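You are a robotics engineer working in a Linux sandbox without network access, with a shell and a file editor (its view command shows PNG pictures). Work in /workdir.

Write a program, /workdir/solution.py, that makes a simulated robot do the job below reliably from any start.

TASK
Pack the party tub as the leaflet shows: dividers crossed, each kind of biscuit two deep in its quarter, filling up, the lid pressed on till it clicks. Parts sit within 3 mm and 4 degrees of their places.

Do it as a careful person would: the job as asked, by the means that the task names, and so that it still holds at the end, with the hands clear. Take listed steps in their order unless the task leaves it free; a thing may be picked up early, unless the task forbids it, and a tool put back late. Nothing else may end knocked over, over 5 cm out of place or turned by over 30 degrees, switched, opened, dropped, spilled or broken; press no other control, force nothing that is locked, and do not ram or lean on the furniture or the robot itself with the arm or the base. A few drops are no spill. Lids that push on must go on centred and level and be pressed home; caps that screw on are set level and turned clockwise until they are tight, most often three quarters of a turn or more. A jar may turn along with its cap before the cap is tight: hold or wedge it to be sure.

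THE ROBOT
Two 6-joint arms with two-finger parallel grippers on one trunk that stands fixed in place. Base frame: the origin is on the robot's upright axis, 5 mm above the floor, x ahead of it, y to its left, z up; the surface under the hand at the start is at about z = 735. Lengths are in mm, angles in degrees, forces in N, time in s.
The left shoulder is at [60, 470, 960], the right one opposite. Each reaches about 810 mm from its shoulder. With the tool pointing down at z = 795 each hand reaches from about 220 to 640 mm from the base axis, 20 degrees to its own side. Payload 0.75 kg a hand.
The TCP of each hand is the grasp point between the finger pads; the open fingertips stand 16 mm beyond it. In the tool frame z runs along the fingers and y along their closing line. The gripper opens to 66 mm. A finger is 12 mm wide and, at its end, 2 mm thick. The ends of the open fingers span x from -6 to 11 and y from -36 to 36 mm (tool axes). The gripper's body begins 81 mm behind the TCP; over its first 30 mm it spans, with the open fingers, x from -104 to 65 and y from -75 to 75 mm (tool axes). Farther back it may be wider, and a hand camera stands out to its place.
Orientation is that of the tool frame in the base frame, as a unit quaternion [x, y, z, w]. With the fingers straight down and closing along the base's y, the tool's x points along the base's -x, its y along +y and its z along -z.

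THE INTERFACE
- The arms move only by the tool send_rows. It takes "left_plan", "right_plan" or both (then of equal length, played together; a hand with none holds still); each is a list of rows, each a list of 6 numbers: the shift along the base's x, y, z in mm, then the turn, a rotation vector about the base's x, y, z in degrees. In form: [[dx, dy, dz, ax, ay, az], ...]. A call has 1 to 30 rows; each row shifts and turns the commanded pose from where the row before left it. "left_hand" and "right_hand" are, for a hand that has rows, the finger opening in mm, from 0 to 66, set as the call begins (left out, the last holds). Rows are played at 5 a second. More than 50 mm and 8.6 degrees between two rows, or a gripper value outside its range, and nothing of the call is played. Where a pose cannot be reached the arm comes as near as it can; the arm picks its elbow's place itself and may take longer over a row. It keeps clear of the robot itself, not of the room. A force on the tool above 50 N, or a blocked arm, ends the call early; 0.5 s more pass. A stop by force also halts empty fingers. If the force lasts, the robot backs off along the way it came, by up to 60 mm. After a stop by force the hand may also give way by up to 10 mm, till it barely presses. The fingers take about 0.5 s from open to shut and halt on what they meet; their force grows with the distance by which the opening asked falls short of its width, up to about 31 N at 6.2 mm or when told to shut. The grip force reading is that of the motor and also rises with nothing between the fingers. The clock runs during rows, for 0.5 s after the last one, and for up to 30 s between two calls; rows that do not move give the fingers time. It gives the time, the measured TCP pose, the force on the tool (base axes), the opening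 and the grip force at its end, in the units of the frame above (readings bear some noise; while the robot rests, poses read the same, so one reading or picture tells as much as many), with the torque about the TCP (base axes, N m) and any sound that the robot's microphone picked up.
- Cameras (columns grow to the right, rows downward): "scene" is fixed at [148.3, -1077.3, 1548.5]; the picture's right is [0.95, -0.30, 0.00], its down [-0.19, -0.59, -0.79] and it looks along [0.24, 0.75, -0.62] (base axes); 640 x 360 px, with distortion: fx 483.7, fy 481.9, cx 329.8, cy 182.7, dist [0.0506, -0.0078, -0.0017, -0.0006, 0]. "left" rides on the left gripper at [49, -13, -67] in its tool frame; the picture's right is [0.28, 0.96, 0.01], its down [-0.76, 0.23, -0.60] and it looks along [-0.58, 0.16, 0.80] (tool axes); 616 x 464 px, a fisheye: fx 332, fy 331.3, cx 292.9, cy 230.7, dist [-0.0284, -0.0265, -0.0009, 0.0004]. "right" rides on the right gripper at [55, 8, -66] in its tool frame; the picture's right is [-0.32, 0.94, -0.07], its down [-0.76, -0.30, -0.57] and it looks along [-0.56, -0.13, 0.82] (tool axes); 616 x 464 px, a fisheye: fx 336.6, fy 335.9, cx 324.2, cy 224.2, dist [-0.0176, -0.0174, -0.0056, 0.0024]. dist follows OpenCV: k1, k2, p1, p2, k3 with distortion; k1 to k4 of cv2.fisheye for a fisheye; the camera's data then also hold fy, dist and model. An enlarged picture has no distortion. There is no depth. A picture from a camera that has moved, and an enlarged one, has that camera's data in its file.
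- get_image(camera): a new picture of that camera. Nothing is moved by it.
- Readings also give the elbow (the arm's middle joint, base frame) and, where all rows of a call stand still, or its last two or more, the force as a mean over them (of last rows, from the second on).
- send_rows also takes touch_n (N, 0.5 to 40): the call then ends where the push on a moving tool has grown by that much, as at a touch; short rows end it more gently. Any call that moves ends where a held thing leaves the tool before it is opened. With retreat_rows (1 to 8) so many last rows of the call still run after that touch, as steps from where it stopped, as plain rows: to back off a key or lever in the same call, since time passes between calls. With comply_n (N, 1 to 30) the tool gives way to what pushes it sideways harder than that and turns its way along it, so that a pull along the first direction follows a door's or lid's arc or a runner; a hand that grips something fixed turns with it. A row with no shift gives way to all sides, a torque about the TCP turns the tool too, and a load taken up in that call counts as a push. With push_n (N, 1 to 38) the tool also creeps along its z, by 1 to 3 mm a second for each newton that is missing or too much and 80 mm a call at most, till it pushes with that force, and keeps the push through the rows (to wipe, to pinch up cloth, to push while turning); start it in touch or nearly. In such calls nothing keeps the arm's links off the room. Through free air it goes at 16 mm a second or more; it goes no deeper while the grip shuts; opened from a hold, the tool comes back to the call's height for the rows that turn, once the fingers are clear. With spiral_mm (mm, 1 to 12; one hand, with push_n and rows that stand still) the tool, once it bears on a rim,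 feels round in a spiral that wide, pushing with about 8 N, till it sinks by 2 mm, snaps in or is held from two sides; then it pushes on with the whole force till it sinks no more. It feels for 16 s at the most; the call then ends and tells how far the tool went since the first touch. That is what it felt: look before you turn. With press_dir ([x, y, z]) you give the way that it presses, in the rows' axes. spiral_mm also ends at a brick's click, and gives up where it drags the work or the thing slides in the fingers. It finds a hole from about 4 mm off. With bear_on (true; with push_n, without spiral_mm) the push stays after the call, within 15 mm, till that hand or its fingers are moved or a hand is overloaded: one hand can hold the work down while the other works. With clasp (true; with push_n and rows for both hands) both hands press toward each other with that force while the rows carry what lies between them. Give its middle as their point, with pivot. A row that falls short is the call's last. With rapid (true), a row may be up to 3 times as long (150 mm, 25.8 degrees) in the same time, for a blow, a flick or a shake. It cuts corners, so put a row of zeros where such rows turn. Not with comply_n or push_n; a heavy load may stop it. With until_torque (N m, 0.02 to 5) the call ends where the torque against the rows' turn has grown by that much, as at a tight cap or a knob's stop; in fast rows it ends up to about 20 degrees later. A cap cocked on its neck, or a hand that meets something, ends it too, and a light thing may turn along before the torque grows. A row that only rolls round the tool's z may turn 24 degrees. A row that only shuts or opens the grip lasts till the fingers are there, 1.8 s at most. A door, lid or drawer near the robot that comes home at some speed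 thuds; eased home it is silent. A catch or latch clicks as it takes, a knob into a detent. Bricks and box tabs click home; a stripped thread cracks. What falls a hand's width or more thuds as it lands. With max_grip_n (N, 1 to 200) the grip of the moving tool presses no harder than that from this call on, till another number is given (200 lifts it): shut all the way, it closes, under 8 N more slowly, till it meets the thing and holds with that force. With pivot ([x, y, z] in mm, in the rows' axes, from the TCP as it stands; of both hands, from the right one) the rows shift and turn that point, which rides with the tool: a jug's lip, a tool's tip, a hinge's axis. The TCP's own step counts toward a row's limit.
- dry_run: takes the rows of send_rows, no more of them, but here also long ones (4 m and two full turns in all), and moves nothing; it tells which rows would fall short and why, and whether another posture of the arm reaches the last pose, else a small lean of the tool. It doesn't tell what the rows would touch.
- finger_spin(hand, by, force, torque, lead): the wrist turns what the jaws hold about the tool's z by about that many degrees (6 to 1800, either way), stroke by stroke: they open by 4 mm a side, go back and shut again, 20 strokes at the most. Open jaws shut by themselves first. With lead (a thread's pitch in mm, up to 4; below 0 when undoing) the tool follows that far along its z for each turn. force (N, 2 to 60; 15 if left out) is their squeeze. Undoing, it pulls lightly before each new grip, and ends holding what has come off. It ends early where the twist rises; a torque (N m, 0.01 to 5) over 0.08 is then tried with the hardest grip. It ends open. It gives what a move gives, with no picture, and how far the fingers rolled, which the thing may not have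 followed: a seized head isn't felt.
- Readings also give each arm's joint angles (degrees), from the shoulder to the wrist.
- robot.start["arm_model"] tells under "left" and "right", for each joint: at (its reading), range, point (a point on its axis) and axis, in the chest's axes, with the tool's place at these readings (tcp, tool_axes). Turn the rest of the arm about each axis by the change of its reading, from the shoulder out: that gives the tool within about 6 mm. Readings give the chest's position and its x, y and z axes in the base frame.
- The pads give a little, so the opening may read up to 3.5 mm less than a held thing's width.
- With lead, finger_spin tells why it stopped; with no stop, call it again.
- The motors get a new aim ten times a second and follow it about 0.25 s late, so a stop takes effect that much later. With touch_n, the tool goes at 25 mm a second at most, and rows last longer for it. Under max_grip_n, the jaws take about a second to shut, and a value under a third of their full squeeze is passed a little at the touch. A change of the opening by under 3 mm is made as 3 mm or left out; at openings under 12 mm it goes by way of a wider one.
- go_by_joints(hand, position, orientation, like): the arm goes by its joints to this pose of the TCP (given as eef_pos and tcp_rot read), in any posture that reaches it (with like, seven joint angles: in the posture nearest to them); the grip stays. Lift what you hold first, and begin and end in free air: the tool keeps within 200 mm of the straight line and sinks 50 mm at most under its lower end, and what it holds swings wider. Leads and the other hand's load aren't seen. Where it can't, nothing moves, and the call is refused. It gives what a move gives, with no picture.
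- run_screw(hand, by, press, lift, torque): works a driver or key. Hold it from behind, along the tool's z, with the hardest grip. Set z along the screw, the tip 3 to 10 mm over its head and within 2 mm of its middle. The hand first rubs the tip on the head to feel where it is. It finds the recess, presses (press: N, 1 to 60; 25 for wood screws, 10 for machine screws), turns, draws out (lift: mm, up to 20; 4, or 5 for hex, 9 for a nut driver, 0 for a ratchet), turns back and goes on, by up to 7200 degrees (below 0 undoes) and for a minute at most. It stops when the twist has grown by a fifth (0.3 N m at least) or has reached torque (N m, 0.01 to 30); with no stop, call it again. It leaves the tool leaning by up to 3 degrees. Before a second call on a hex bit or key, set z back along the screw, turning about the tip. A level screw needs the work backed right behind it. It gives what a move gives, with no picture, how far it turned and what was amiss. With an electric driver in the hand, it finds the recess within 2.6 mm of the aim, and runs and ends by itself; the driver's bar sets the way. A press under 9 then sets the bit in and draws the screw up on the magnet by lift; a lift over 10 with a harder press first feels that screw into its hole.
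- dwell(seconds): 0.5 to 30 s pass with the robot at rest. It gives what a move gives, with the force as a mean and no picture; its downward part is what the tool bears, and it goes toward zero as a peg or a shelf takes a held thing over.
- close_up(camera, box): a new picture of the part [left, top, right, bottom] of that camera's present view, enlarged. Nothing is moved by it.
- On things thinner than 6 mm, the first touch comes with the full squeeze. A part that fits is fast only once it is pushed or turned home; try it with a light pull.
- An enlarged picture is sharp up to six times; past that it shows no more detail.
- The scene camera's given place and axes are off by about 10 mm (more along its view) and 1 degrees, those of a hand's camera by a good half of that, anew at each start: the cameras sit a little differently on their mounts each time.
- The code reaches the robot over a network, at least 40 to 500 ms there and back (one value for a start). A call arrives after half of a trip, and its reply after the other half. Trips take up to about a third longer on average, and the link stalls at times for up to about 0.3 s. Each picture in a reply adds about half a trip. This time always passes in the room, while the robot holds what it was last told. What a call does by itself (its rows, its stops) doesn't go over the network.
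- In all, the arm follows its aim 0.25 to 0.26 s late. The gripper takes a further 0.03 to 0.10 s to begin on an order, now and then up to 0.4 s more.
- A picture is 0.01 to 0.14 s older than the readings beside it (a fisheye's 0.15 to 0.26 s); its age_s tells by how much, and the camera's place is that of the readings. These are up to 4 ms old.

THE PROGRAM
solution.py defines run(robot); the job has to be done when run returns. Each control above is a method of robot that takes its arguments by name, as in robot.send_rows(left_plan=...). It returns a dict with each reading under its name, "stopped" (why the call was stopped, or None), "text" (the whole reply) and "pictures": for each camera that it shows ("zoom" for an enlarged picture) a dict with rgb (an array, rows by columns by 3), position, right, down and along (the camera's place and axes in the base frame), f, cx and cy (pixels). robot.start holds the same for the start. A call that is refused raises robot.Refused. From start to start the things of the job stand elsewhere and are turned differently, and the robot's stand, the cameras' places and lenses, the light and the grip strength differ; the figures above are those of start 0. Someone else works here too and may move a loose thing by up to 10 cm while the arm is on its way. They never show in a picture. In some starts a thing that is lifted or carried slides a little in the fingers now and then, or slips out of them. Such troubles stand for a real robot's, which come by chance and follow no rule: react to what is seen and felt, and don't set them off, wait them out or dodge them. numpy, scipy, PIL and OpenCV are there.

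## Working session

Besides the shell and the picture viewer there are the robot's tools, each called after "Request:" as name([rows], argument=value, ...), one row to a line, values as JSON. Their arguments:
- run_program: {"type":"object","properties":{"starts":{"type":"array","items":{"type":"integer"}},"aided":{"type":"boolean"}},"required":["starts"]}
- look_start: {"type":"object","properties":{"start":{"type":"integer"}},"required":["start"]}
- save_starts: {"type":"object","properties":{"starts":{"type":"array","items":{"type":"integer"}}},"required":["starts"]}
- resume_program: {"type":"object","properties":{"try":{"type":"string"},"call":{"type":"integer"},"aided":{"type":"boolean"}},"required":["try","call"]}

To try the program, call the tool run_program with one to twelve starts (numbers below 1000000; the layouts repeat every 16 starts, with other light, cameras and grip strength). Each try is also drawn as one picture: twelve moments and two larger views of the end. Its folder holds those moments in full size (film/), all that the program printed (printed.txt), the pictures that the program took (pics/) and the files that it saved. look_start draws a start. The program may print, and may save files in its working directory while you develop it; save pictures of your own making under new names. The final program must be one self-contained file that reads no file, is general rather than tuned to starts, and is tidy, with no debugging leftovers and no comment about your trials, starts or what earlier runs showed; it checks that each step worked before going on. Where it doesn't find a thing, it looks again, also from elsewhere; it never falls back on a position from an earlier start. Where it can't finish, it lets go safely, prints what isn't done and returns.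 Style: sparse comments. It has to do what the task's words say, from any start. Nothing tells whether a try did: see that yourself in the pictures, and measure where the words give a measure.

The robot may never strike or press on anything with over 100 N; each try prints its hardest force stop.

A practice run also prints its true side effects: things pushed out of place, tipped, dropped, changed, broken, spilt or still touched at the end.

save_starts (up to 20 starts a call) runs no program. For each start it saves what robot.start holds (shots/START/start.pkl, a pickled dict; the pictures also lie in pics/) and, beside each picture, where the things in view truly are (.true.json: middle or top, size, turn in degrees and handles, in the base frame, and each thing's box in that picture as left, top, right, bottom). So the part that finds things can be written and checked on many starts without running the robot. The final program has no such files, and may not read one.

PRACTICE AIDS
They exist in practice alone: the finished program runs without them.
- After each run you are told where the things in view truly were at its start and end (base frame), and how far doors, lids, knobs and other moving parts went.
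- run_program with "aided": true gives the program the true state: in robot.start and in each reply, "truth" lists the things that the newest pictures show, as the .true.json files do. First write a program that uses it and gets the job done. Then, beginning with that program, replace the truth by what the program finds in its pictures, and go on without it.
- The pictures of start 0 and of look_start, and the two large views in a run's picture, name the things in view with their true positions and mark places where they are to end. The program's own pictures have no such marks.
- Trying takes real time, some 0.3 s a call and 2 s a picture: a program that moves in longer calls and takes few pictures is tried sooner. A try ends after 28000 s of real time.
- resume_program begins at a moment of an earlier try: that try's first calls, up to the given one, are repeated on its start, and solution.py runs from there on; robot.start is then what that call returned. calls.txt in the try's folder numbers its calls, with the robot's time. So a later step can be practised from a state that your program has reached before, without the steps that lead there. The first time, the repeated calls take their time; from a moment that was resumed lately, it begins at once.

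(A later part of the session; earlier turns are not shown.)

Request:
run_program(starts=[0,1,2,3], aided=true)

```text
start 0: the program ran to its end; ended at 427 s after 263 calls; force stops 0; side effects: none; picture: runs/014_start0/film.png
truly, at the start (base frame, mm): party tub middle [383.0, -60.0, 757.0], turned -98.0 degrees; tub divider middle [326.0, -404.0, 759.0], turned -174.0 degrees; tub divider middle [347.0, -438.0, 759.0], turned -175.0 degrees; pandan biscuit middle [371.0, 67.0, 744.0], turned 18.0 degrees; pandan biscuit middle [302.0, 269.0, 744.0], turned -10.0 degrees; chocolate biscuit middle [391.0, 127.0, 744.0], turned 37.0 degrees; chocolate biscuit middle [326.0, 204.0, 744.0], turned -118.0 degrees; strawberry biscuit middle [306.0, 137.0, 744.0], turned 66.0 degrees; strawberry biscuit middle [378.0, 229.0, 744.0], turned 40.0 degrees; butter biscuit middle [385.0, 293.0, 744.0], turned 77.0 degrees; butter biscuit middle [313.0, 83.0, 744.0], turned -99.0 degrees; tub lid middle [305.0, -270.0, 758.0], turned -165.0 degrees; biscuit tray middle [346.0, 184.0, 739.0], turned -87.0 degrees; lower bearing block middle [356.0, 378.0, 743.0], turned -107.0 degrees; middle bearing block middle [486.0, 348.0, 754.0], turned -96.0 degrees; lower bearing block middle [441.0, 391.0, 743.0], turned -52.0 degrees
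truly, at the end (base frame, mm): party tub middle [383.0, -60.0, 757.0], turned -98.0 degrees; tub divider middle [383.0, -60.0, 755.0], turned -98.0 degrees; tub divider middle [383.0, -60.0, 755.0], turned 172.0 degrees; pandan biscuit middle [372.0, 67.0, 744.0], turned 18.0 degrees; pandan biscuit middle [302.0, 269.0, 744.0], turned -11.0 degrees; chocolate biscuit middle [211.0, -70.0, 740.0], turned 12.0 degrees; chocolate biscuit middle [326.0, 204.0, 744.0], turned -118.0 degrees; strawberry biscuit middle [341.0, -94.0, 744.0], turned 80.0 degrees; strawberry biscuit middle [378.0, 229.0, 744.0], turned 40.0 degrees; butter biscuit middle [385.0, 293.0, 744.0], turned 77.0 degrees; butter biscuit middle [352.0, -17.0, 744.0], turned -82.0 degrees; tub lid middle [305.0, -270.0, 758.0], turned -165.0 degrees; lid board middle [319.0, -337.0, 744.0], turned -84.0 degrees; lower bearing block middle [356.0, 378.0, 743.0], turned -107.0 degrees; middle bearing block middle [484.0, 471.0, 754.0], turned -62.0 degrees; lower bearing block middle [441.0, 391.0, 743.0], turned -52.0 degrees
[119] pack quarter 2, layer 1: the strawberry biscuit 4 has moved
[122] pack quarter 2, layer 1: the strawberry biscuit 4 has moved
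[191] pack quarter 3, layer 1: the fingers missed the chocolate biscuit 2
[214] pack quarter 3, layer 1: the fingers missed the chocolate biscuit 2
[238] pack quarter 3, layer 1: the fingers missed the chocolate biscuit 2
[262] pack quarter 3, layer 1: the fingers missed the chocolate biscuit 2
[262] Not done: pack quarter 3, layer 1; pack quarter 4, layer 1; pack quarter 1, layer 2; pack quarter 2, layer 2; pack quarter 3, layer 2; pack quarter 4, layer 2; set the lid on; press the lid home

start 1: the program ran to its end; ended at 588 s after 348 calls; force stops 0; side effects: none; picture: runs/014_start1/film.png
truly, at the start (base frame, mm): party tub middle [401.0, -345.0, 760.0], turned -95.0 degrees; tub divider middle [297.0, -692.0, 761.0], turned 157.0 degrees; tub divider middle [296.0, -741.0, 761.0], turned 157.0 degrees; pandan biscuit middle [369.0, 54.0, 745.0], turned -62.0 degrees; pandan biscuit middle [418.0, -16.0, 745.0], turned 78.0 degrees; chocolate biscuit middle [352.0, -188.0, 745.0], turned -126.0 degrees; chocolate biscuit middle [436.0, -118.0, 745.0], turned 88.0 degrees; strawberry biscuit middle [368.0, -119.0, 745.0], turned 99.0 degrees; strawberry biscuit middle [437.0, 56.0, 745.0], turned 148.0 degrees; butter biscuit middle [348.0, -25.0, 745.0], turned -80.0 degrees; butter biscuit middle [437.0, -181.0, 745.0], turned 164.0 degrees; tub lid middle [319.0, -558.0, 760.0], turned 2.0 degrees; biscuit tray middle [394.0, -69.0, 740.0], turned -90.0 degrees; lid board middle [326.0, -624.0, 746.0], turned -113.0 degrees; lower bearing block middle [542.0, 63.0, 745.0], turned -49.0 degrees; lower bearing block middle [561.0, 150.0, 745.0], turned -45.0 degrees
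truly, at the end (base frame, mm): party tub middle [396.0, -345.0, 760.0], turned -96.0 degrees; tub divider middle [397.0, -345.0, 757.0], turned -96.0 degrees; tub divider middle [397.0, -345.0, 757.0], turned 174.0 degrees; pandan biscuit middle [445.0, -308.0, 758.0], turned -142.0 degrees; pandan biscuit middle [444.0, -309.0, 746.0], turned 20.0 degrees; chocolate biscuit middle [436.0, -389.0, 746.0], turned 168.0 degrees; chocolate biscuit middle [435.0, -391.0, 758.0], turned 50.0 degrees; strawberry biscuit middle [352.0, -381.0, 746.0], turned 48.0 degrees; strawberry biscuit middle [352.0, -382.0, 758.0], turned 28.0 degrees; butter biscuit middle [359.0, -299.0, 758.0], turned -113.0 degrees; butter biscuit middle [360.0, -301.0, 746.0], turned 137.0 degrees; tub lid middle [396.0, -345.0, 794.0], turned -6.0 degrees; lid board middle [325.0, -627.0, 746.0], turned -113.0 degrees; handwheel roller middle [694.0, 496.0, 772.0], turned -107.0 degrees
[102] pack quarter 2, layer 1: the strawberry biscuit 10 has moved
[142] pack quarter 4, layer 1: the pandan biscuit 7 has moved
[155] pack quarter 4, layer 1: the right arm was stopped: stopped in row 4 (right hand): the held thing left the tool; the commanded pose is now the measured one
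[223] pack quarter 2, layer 2: the strawberry biscuit 8 has moved

start 2: the program ran to its end; ended at 519 s after 264 calls; force stops 0; side effects: none; picture: runs/014_start2/film.png
truly, at the start (base frame, mm): party tub middle [314.0, -282.0, 756.0], turned -96.0 degrees; tub divider middle [251.0, -602.0, 758.0], turned 170.0 degrees; tub divider middle [228.0, -672.0, 758.0], turned 171.0 degrees; pandan biscuit middle [259.0, 87.0, 743.0], turned -112.0 degrees; pandan biscuit middle [286.0, 142.0, 743.0], turned -69.0 degrees; chocolate biscuit middle [300.0, 1.0, 743.0], turned -131.0 degrees; chocolate biscuit middle [261.0, -45.0, 743.0], turned -129.0 degrees; strawberry biscuit middle [242.0, 31.0, 743.0], turned 127.0 degrees; strawberry biscuit middle [313.0, 56.0, 743.0], turned -144.0 degrees; butter biscuit middle [353.0, 145.0, 743.0], turned 74.0 degrees; butter biscuit middle [199.0, -48.0, 743.0], turned 100.0 degrees; tub lid middle [252.0, -474.0, 757.0], turned -107.0 degrees; lower bearing block middle [417.0, 98.0, 742.0], turned -45.0 degrees; biscuit tray middle [271.0, 53.0, 738.0], turned -112.0 degrees; middle bearing block middle [501.0, 119.0, 755.0], turned -96.0 degrees; lid board middle [247.0, -549.0, 743.0], turned -99.0 degrees
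truly, at the end (base frame, mm): party tub middle [314.0, -280.0, 756.0], turned -95.0 degrees; tub divider middle [314.0, -280.0, 754.0], turned -95.0 degrees; tub divider middle [314.0, -280.0, 754.0], turned 175.0 degrees; pandan biscuit middle [360.0, -248.0, 754.0], turned 171.0 degrees; pandan biscuit middle [286.0, 141.0, 743.0], turned -69.0 degrees; chocolate biscuit middle [352.0, -324.0, 743.0], turned 94.0 degrees; chocolate biscuit middle [360.0, -231.0, 742.0], turned 47.0 degrees; strawberry biscuit middle [273.0, -316.0, 743.0], turned 52.0 degrees; strawberry biscuit middle [313.0, 55.0, 743.0], turned -144.0 degrees; butter biscuit middle [280.0, -235.0, 743.0], turned 14.0 degrees; butter biscuit middle [199.0, -48.0, 743.0], turned 100.0 degrees; tub lid middle [252.0, -474.0, 757.0], turned -107.0 degrees; lid board middle [247.0, -548.0, 743.0], turned -99.0 degrees; lower bearing block middle [434.0, 239.0, 742.0], turned -59.0 degrees; middle bearing block middle [509.0, 216.0, 755.0], turned -79.0 degrees
[158] pack quarter 3, layer 1: the right arm was stopped: stopped in row 11 (right hand): the held thing left the tool; the commanded pose is now the measured one
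[208] pack quarter 1, layer 2: the butter biscuit 7 has moved
[231] pack quarter 1, layer 2: the fingers missed the butter biscuit 7
[240] pack quarter 1, layer 2: the butter biscuit 7 has moved
[263] pack quarter 1, layer 2: the fingers missed the butter biscuit 7
[263] Not done: pack quarter 1, layer 2; pack quarter 2, layer 2; pack quarter 3, layer 2; pack quarter 4, layer 2; set the lid on; press the lid home

start 3: the program ran to its end; ended at 1128 s after 610 calls; force stops 0; side effects: tub lid is still touched; picture: runs/014_start3/film.png
truly, at the start (base frame, mm): party tub middle [486.0, -114.0, 769.0], turned -84.0 degrees; tub divider middle [628.0, -431.0, 771.0], turned -163.0 degrees; tub divider middle [663.0, -467.0, 771.0], turned -136.0 degrees; chocolate biscuit middle [433.0, 33.0, 757.0], turned 94.0 degrees; chocolate biscuit middle [332.0, 154.0, 757.0], turned -49.0 degrees; pandan biscuit middle [431.0, 150.0, 757.0], turned 166.0 degrees; pandan biscuit middle [410.0, 84.0, 757.0], turned -93.0 degrees; strawberry biscuit middle [399.0, 249.0, 757.0], turned -66.0 degrees; strawberry biscuit middle [347.0, 101.0, 757.0], turned -86.0 degrees; butter biscuit middle [334.0, 217.0, 757.0], turned 6.0 degrees; butter biscuit middle [341.0, 6.0, 757.0], turned -169.0 degrees; tub lid middle [577.0, -302.0, 770.0], turned -21.0 degrees; biscuit tray middle [382.0, 133.0, 752.0], turned -84.0 degrees; lower bearing block middle [508.0, 288.0, 757.0], turned -56.0 degrees; lower bearing block middle [461.0, 365.0, 757.0], turned -35.0 degrees; middle bearing block middle [620.0, 282.0, 769.0], turned -16.0 degrees
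truly, at the end (base frame, mm): party tub middle [484.0, -113.0, 769.0], turned -85.0 degrees; tub divider middle [484.0, -113.0, 767.0], turned -85.0 degrees; tub divider middle [484.0, -113.0, 767.0], turned -175.0 degrees; chocolate biscuit middle [519.0, -74.0, 757.0], turned 60.0 degrees; chocolate biscuit middle [520.0, -75.0, 768.0], turned -139.0 degrees; pandan biscuit middle [526.0, -145.0, 768.0], turned 68.0 degrees; pandan biscuit middle [526.0, -144.0, 757.0], turned -154.0 degrees; strawberry biscuit middle [452.0, -152.0, 768.0], turned -125.0 degrees; strawberry biscuit middle [454.0, -151.0, 757.0], turned -158.0 degrees; butter biscuit middle [444.0, -80.0, 768.0], turned -60.0 degrees; butter biscuit middle [446.0, -80.0, 757.0], turned 122.0 degrees; tub lid middle [313.0, -474.0, 964.0], turned 0.0 degrees; lower bearing block middle [461.0, 365.0, 757.0], turned -35.0 degrees; middle bearing block middle [528.0, 437.0, 769.0], turned -78.0 degrees; lower bearing block middle [508.0, 288.0, 757.0], turned -56.0 degrees; lid board middle [583.0, -383.0, 757.0], turned -46.0 degrees
[89] pack quarter 1, layer 1: the fingers missed the butter biscuit 1
[421] set the lid on: the lid could not be lined up with the tub
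[481] set the lid on: the lid could not be lined up with the tub
[540] set the lid on: the lid could not be lined up with the tub
[608] set the lid on: the lid could not be lined up with the tub
[609] Not done: set the lid on; press the lid home
```

```bash
cd /workdir && ls && wc -l src/*.py dev/*.py && cat tools/build.sh
```

```text
__pycache__
dev
pics
runs
shots
solution.py
src
start0
tools
view
    83 src/a_geom.py
   180 src/b_view.py
    87 src/c_shapes.py
   151 src/d_world.py
   141 src/e_search.py
   160 src/f_arm.py
   208 src/g_eyes.py
   485 src/h_job.py
    14 dev/a1.py
    11 dev/a2.py
    26 dev/a3.py
    10 dev/a4.py
    55 dev/b1.py
    29 dev/b2.py
    20 dev/b3.py
    62 dev/base.py
    21 dev/e1.py
    22 dev/e2.py
    23 dev/e3.py
    13 dev/e4.py
    25 dev/e5.py
    57 dev/f1.py
    33 dev/g1.py
    16 dev/g2.py
    43 dev/g3.py
    24 dev/lib.py
    76 dev/m1.py
    12 dev/m2.py
     9 dev/s1.py
     7 dev/s2.py
    20 dev/s3.py
    26 dev/s4.py
    78 dev/trace.py
    22 dev/v1.py
     7 dev/v2.py
    64 dev/vis0.py
  2320 total
#!/bin/bash
# build.sh [extra files...]  -> solution.py
cd /workdir; python3 - "$@" <<'P'
import sys,glob
open('solution.py','w').write('\n\n'.join(open(f).read() for f in sorted(glob.glob('src/*.py'))+sys.argv[1:]))
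P
python3 -m py_compile solution.py && wc -l solution.py
```

```bash
cd /workdir && cat src/a_geom.py src/b_view.py src/c_shapes.py
```

```text
"""Packs the party tub: crossed dividers, two layers of biscuits as on the leaflet, lid pressed on."""
import itertools

import cv2
import numpy as np
from scipy import ndimage
from scipy.spatial.transform import Rotation

UP = np.array([0.0, 0.0, 1.0])


class Failed(Exception):
    """A step could not be done."""


# ---------------------------------------------------------------- geometry

def rot(vec):
    return cv2.Rodrigues(np.radians(np.asarray(vec, float)))[0]


def rotvec(R):
    return Rotation.from_matrix(R).as_rotvec(degrees=True)


def rot_y(angle):
    c, s = np.cos(np.radians(angle)), np.sin(np.radians(angle))
    return np.array([[c, 0, s], [0, 1, 0], [-s, 0, c]])


def rot_z(angle):
    c, s = np.cos(np.radians(angle)), np.sin(np.radians(angle))
    return np.array([[c, -s, 0], [s, c, 0], [0, 0, 1]])


def frame(R=None, p=(0, 0, 0)):
    T = np.eye(4)
    if R is not None:
        T[:3, :3] = R
    T[:3, 3] = p
    return T


def inverse(T):
    return frame(T[:3, :3].T, -T[:3, :3].T @ T[:3, 3])


def apply(T, points):
    return np.asarray(points, float) @ T[:3, :3].T + T[:3, 3]


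def shifted(T, shift):
    return frame(T[:3, :3], T[:3, 3] + shift)


def nudged(T, step):
    """T shifted, and turned about its own origin, along the axes of its parent."""
    return frame(rot(step[3:6]) @ T[:3, :3], T[:3, 3] + step[:3])


def difference(A, B):
    """The step that nudges B onto A."""
    return np.r_[A[:3, 3] - B[:3, 3], rotvec(A[:3, :3] @ B[:3, :3].T)]


def yaw_of(T):
    return np.degrees(np.arctan2(T[1, 0], T[0, 0]))


def tilt_of(T):
    return np.degrees(np.arccos(np.clip(T[2, 2], -1, 1)))


def wrap(angle, period=360.0):
    return (angle + period / 2) % period - period / 2


def norm(v):
    return np.linalg.norm(v, axis=-1)


def unit(v):
    return v / np.maximum(norm(v), 1e-9)[..., None]
# ---------------------------------------------------------------- pictures

def given_pose(picture):
    u, _, vt = np.linalg.svd(np.c_[picture["right"], picture["down"], picture["along"]])
    return frame(u @ vt, picture["position"])


class View:
    """A picture, its lens, and colour channels in which a wanted edge is a step of about 1."""

    def __init__(self, picture, camera):
        self.camera = camera + " camera"
        self.focal = np.array([picture["f"], picture.get("fy", picture["f"])], float)
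        self.centre = np.array([picture["cx"], picture["cy"]], float)
        self.fisheye = picture.get("model") == "fisheye"
        self.dist = picture.get("dist")

        rgb = cv2.GaussianBlur(np.asarray(picture["rgb"], np.float32), (0, 0), 0.7) + 4
        some = rgb[::4, ::4].reshape(-1, 3)
        paleness = some.min(1) * (some.max(1) < 245)
        some = some[paleness >= np.percentile(paleness, 72)]
        self.rgb = rgb / np.median(some, 0)
        self.size = np.array(rgb.shape[1::-1])
        self.hidden = np.zeros(rgb.shape[:2], np.float32)
        r, g, b = cv2.split(self.rgb)
        light = (r + g + b) / 3
        self.channels = {
            "light": light / 0.4,
            "dark": -light / 0.4,
            "tint": np.clip(np.log((b + g) / (2 * r)), -0.12, 0.12) / 0.03,
            "red": (r + b - 2 * g) / (light + 0.03),
            "pale": -(r - b) / (r + b + 0.03) / 0.25,
            "colour": np.sqrt(((r - g) ** 2 + (g - b) ** 2 + (b - r) ** 2) / 2) / (light + 0.05) / 0.35,
        }
        self.channels["warm"] = -self.channels["tint"]
        murky = (light < 0.3) | (self.channels["colour"] > 0.6)
        self.murky = cv2.dilate(murky.astype(np.float32), np.ones((5, 5), np.uint8))

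    def project(self, points):
        """Pixels of points in the camera's frame."""
        x, y, z = np.moveaxis(np.asarray(points, float), -1, 0)
        d = self.dist
        if self.fisheye:
            r = np.hypot(x, y) + 1e-9
            t = np.arctan2(r, z)
            t2 = np.minimum(t, 1.2) ** 2
            gain = t * (1 + t2 * (d[0] + t2 * (d[1] + t2 * (d[2] + t2 * d[3])))) / r
            x, y = x * gain, y * gain
        else:
            x, y = x / np.maximum(z, 1.0), y / np.maximum(z, 1.0)
            if d is not None:
                r2 = np.minimum(x * x + y * y, 2.0)
                gain = 1 + r2 * (d[0] + r2 * (d[1] + r2 * d[4]))
                x, y = (x * gain + 2 * d[2] * x * y + d[3] * (r2 + 2 * x * x),
                        y * gain + d[2] * (r2 + 2 * y * y) + 2 * d[3] * x * y)
        return np.stack([x, y], -1) * self.focal + self.centre

    def cover(self, channel):
        return self.hidden + self.murky if channel in ("tint", "warm") else self.hidden

    def hide(self, points, margin=3):
        """Marks the convex outline of these camera-frame points as covered."""
        hull = cv2.convexHull(np.clip(self.project(points), -5000, 5000).astype(np.int32))
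        cv2.fillConvexPoly(self.hidden, hull, 1.0)
        cv2.polylines(self.hidden, [hull], True, 1.0, 2 * margin)


def sample(image, pixels):
    """Values of the image at these pixels, NaN outside it."""
    grid = np.clip(pixels, -9, 9999).reshape(len(pixels), -1, 2).astype(np.float32)
    values = cv2.remap(image, grid, None, cv2.INTER_LINEAR, borderMode=cv2.BORDER_CONSTANT,
                       borderValue=(np.nan,) * 3)
    return values.reshape(pixels.shape[:-1] + image.shape[2:])


# ---------------------------------------------------------------- fitting outlines
# An outline is a list of (channel, pieces, roughness in mm). A piece of edge is three points:
# its middle, its end, and a point on the side where the channel is higher.

def line(start, end, side, count):
    start, end = np.asarray(start, float), np.asarray(end, float)
    middle = start + (np.arange(count)[:, None] + 0.5) / count * (end - start)
    return np.stack([middle, middle + (end - start) / (2 * count), middle + side], 1)


def ring(radius, z, count):
    angle = np.arange(count) * 2 * np.pi / count
    return np.c_[radius * np.cos(angle), radius * np.sin(angle), np.full(count, z)]


def silhouette(points, eye):
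    """Index pairs of the edges that bound the convex hull of the points as seen from the eye."""
    rays = unit(points - eye)
    ahead = unit(rays.mean(0))
    across = unit(np.cross(ahead, np.eye(3)[np.argmin(abs(ahead))]))
    flat = np.c_[rays @ across, rays @ np.cross(ahead, across)] / np.maximum(rays @ ahead, 0.05)[:, None]
    order = cv2.convexHull(flat.astype(np.float32), returnPoints=False).ravel()
    return list(zip(order, np.roll(order, -1)))


def edge_normals(pixels):
    normal = unit((pixels[:, 1] - pixels[:, 0])[:, ::-1] * [1, -1])
    return normal * np.where(((pixels[:, 2] - pixels[:, 0]) * normal).sum(1) < 0, -1, 1)[:, None]


def find_edges(view, channel, pieces, reach):
    """Searches across each piece (camera frame) for its step: pixels, normals, seen and found flags."""
    pixels = view.project(pieces)
    along, normal = pixels[:, 1] - pixels[:, 0], edge_normals(pixels)
    offsets = np.arange(-np.ceil(reach) - 3, np.ceil(reach) + 3.1, 0.5)
    grid = (pixels[:, 0, None, None] + offsets[None, :, None, None] * normal[:, None, None]
            + np.linspace(-1, 1, 9)[None, None, :, None] * along[:, None, None])
    blocked = ndimage.maximum_filter1d(~(sample(view.cover(channel), grid).max(2) < 0.5), 7, axis=1)
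    colours = np.nan_to_num(sample(view.rgb, grid).mean(2))
    slopes = 7 * ndimage.gaussian_filter1d(colours, 2.0, order=1, axis=1, mode="nearest")
    if channel == "any":
        steps = norm(slopes) / 0.2
    else:
        profile = np.nan_to_num(sample(view.channels[channel], grid).mean(2))
        steps = 7 * ndimage.gaussian_filter1d(profile, 2.4, order=1, axis=1, mode="nearest")

    def peak(strength, weight):
        crest = (strength >= np.roll(strength, 1, 1)) & (strength >= np.roll(strength, -1, 1))
        score = strength * weight * crest * ~blocked * (abs(offsets) <= reach + 0.5)
        best = np.clip(score.argmax(1), 5, len(offsets) - 6)
        low, top, high = (strength[rows, best + i] for i in (-1, 0, 1))
        fine = np.clip(0.25 * (low - high) / np.minimum(low - 2 * top + high, -1e-9), -0.5, 0.5)
        return best, offsets[best] + fine, top * (score[rows, best] > 0)

    rows = np.arange(len(pieces))
    best, offset, height = peak(steps, np.exp(-0.5 * (offsets / reach) ** 2))
    if channel != "tint":
        # colour ratios put a blurred edge too far into its darker side
        contrast = colours[rows, best + 5] - colours[rows, best - 5]
        _, exact, sharp = peak((slopes * contrast[:, None]).sum(2), abs(offsets - offset[:, None]) <= 2)
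        offset = np.where(sharp > 0.01, exact, offset)
    seen = ~blocked[:, len(offsets) // 2]
    return pixels[:, 0] + offset[:, None] * normal, normal, seen, seen & (height > 0.25)


class Fit:
    """The pose, in the camera's frame, that lays a shape's outline on the picture's edges."""

    def __init__(self, view, shape, start, expected, spread, reach):
        stiffness = np.linalg.inv(spread)
        self.pose = start
        while True:
            outline = shape(inverse(self.pose)[:3, 3])
            points = np.concatenate([pieces[:, 0] for _, pieces, _ in outline])
            roughness = np.concatenate([np.full(len(pieces), rough) for _, pieces, rough in outline])
            placed = apply(self.pose, points)
            moves = np.stack([view.project(placed + 0.1 * e) - view.project(placed) for e in np.eye(3)], 2) * 10
            inside = (abs(view.project(placed) / view.size - 0.5) < 0.5).all(1)
            per_mm = np.median(np.sqrt((moves[inside] ** 2).sum((1, 2)) / 2)) if inside.any() else 1.0
            search = np.clip(reach * per_mm, 2.0, 40.0)
            edges = [find_edges(view, c, apply(self.pose, p), search) for c, p, _ in outline]
            pixels, normals, seen, found = (np.concatenate(column) for column in zip(*edges))
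            gradient = np.einsum("ni,nij->nj", normals, moves)
            noise = np.hypot(0.35, roughness * norm(gradient))
            jacobian = np.c_[gradient, np.radians(np.cross(placed - self.pose[:3, 3], gradient))]
            # neighbouring pieces share their errors
            weight = found / noise ** 2 * min(1.0, 24 / max(found.sum(), 1))
            for _ in range(5):
                miss = ((view.project(apply(self.pose, points)) - pixels) * normals).sum(1) * found
                robust = weight / (1 + (miss / np.maximum(1.5 * noise, search / 4)) ** 2)
                self.information = jacobian.T @ (jacobian * robust[:, None])
                self.pull = jacobian.T @ (robust * miss)
                step = -np.linalg.solve(self.information + stiffness,
                                        self.pull + stiffness @ difference(self.pose, expected))
                self.pose = nudged(self.pose, step)
                self.pull += self.information @ step
            if reach < 0.8:
                break
            reach *= 0.65
        self.points, self.seen = points, seen
        self.matched = found & (abs(miss) < 2.5 * noise)
        self.count = int(self.matched.sum())
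        self.share = self.count / max(seen.sum(), 1)
        away = difference(self.pose, expected)
        self.surprise = float(np.sqrt(away @ stiffness @ away))
# ---------------------------------------------------------------- shapes
# Sizes are those of a tub 160 mm wide; the scale of the set at hand is estimated from the pictures.
# Each shape has its origin in the middle of its foot and gives the outline seen from an eye.

TUB_HALF, TUB_FOOT_HALF, TUB_HEIGHT, TUB_FLOOR = 80.0, 75.1, 46.8, 3.3
DIVIDER_HALF, DIVIDER_HEIGHT = 76.15, 34.0
LID_HALF, LID_PANE_HALF, LID_RIM, LID_SEAT = 80.9, 68.85, 9.8, 39.6
KNOB_RADIUS, KNOB_TOP = 13.0, 31.9
BISCUIT_RADIUS, BISCUIT_HEIGHT, FILLING_RADIUS = 20.4, 12.0, 8.6
BOARD_TOP, TRAY_FLOOR = 8.0, 3.6
SIDES = [rot_z(90 * i) for i in range(4)]


def tub_shape(eye):
    pieces = []
    for R in SIDES:
        x, _, z = eye @ R
        band = abs(TUB_FOOT_HALF + (x - TUB_FOOT_HALF) * TUB_HEIGHT / z - TUB_HALF)
        if x < TUB_HALF or band > 5:
            down = [TUB_FOOT_HALF - TUB_HALF, 0, -TUB_HEIGHT]
            pieces.append(line([TUB_HALF, -70, TUB_HEIGHT], [TUB_HALF, 70, TUB_HEIGHT], unit(np.array(down)), 10) @ R.T)
            if band > 5:
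                pieces.append(line([TUB_FOOT_HALF, -66, 1.7], [TUB_FOOT_HALF, 66, 1.7], -unit(np.array(down)), 8) @ R.T)
    return [("tint", np.concatenate(pieces), 0.3)]


def divider_shape(eye, slot, channel):
    """slot is 1 for the divider slotted from above, -1 for the other, 0 for the long edges alone."""
    h, end, face = DIVIDER_HEIGHT, DIVIDER_HALF, np.copysign(1.5, eye[1])
    slant = abs(eye[1]) / np.hypot(eye[1], eye[2])
    edges, ends = [], []
    for s in (-1, 1):
        low = 0 if abs(eye[1]) > 1.5 else h
        edges.append(line([5 * s, -face, h], [(end - 4) * s, -face, h], [0, face, 0], 7))
        edges.append(line([5 * s, face, low], [(end - 6) * s, face, low], [0, -face, 0], 7))
        if eye[0] * s < end:
            ends += 2 * [line([end * s, -1, h], [end * s, 1, h], [-s, 0, 0], 1)]
        if slant > 0.2:
            ends.append(line([end * s, face, h / 2], [end * s, face, h - 3], [-s, 0, 0], 2))
        if slot > 0:
            edges += 2 * [line([2.6 * s, -face, h], [2.6 * s, 0, h], [s, 0, 0], 1)]
        elif slot < 0 and slant > 0.2:
            edges.append(line([1.7 * s, face, 4], [1.7 * s, face, 15], [s, 0, 0], 2))
    return [(channel, np.concatenate(edges), 0.25)] + [("any", np.concatenate(ends), 0.4)] * abs(slot)


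def round_outline(points, eye):
    """Pieces along the silhouette of a convex body."""
    middle = points.mean(0)
    return np.concatenate([line(points[i], points[j], 0.1 * (middle - (points[i] + points[j]) / 2), 1)
                           for i, j in silhouette(points, eye)])


def lid_shape(eye):
    pieces = []
    for R in SIDES:
        x = (eye @ R)[0]
        if x < LID_HALF:
            pieces.append(line([LID_HALF, -72, 9.3], [LID_HALF, 72, 9.3], [-1, 0, 0], 10) @ R.T)
        pieces.append(line([LID_PANE_HALF, -64, 10.1], [LID_PANE_HALF, 64, 10.1], [1, 0, 0], 10) @ R.T)
    return [("red", np.concatenate(pieces), 0.2)]


def biscuit_shape(eye):
    body = np.r_[ring(BISCUIT_RADIUS, 1.0, 24), ring(BISCUIT_RADIUS, 9.0, 24)]
    return [("colour", round_outline(body, eye), 0.7),
            ("any", round_outline(ring(FILLING_RADIUS, 9.0, 16), eye), 0.35)]


def finger_corners(opening, side, length=40.0):
    """The tapered end of a finger, in the tool's frame."""
    return np.array([[x + dx * h, side * (opening / 2 + y + (dy + twist * front) * h), 16 - h]
                     for h in (0, length)
                     for front, (x, dx) in enumerate(((-1.47, -0.36), (8.38, 0.2)))
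                     for y, dy, twist in ((-0.05, 0.101, 0.01), (1.95, 0.425, 0.016))])


def finger_shape(eye, opening):
    pieces = []
    for side in (-1, 1):
        corners = finger_corners(opening, side)
        for i, j in silhouette(corners, eye):
            a, b = corners[i], corners[j]
            if min(i, j) < 4 and norm(b - a) > 4:
                pieces.append(line(a + unit(b - a), b - unit(b - a), 0.2 * (corners.mean(0) - (a + b) / 2),
                                   8 if norm(b - a) > 20 else 3))
    return [("dark", np.concatenate(pieces), 0.03)]
```

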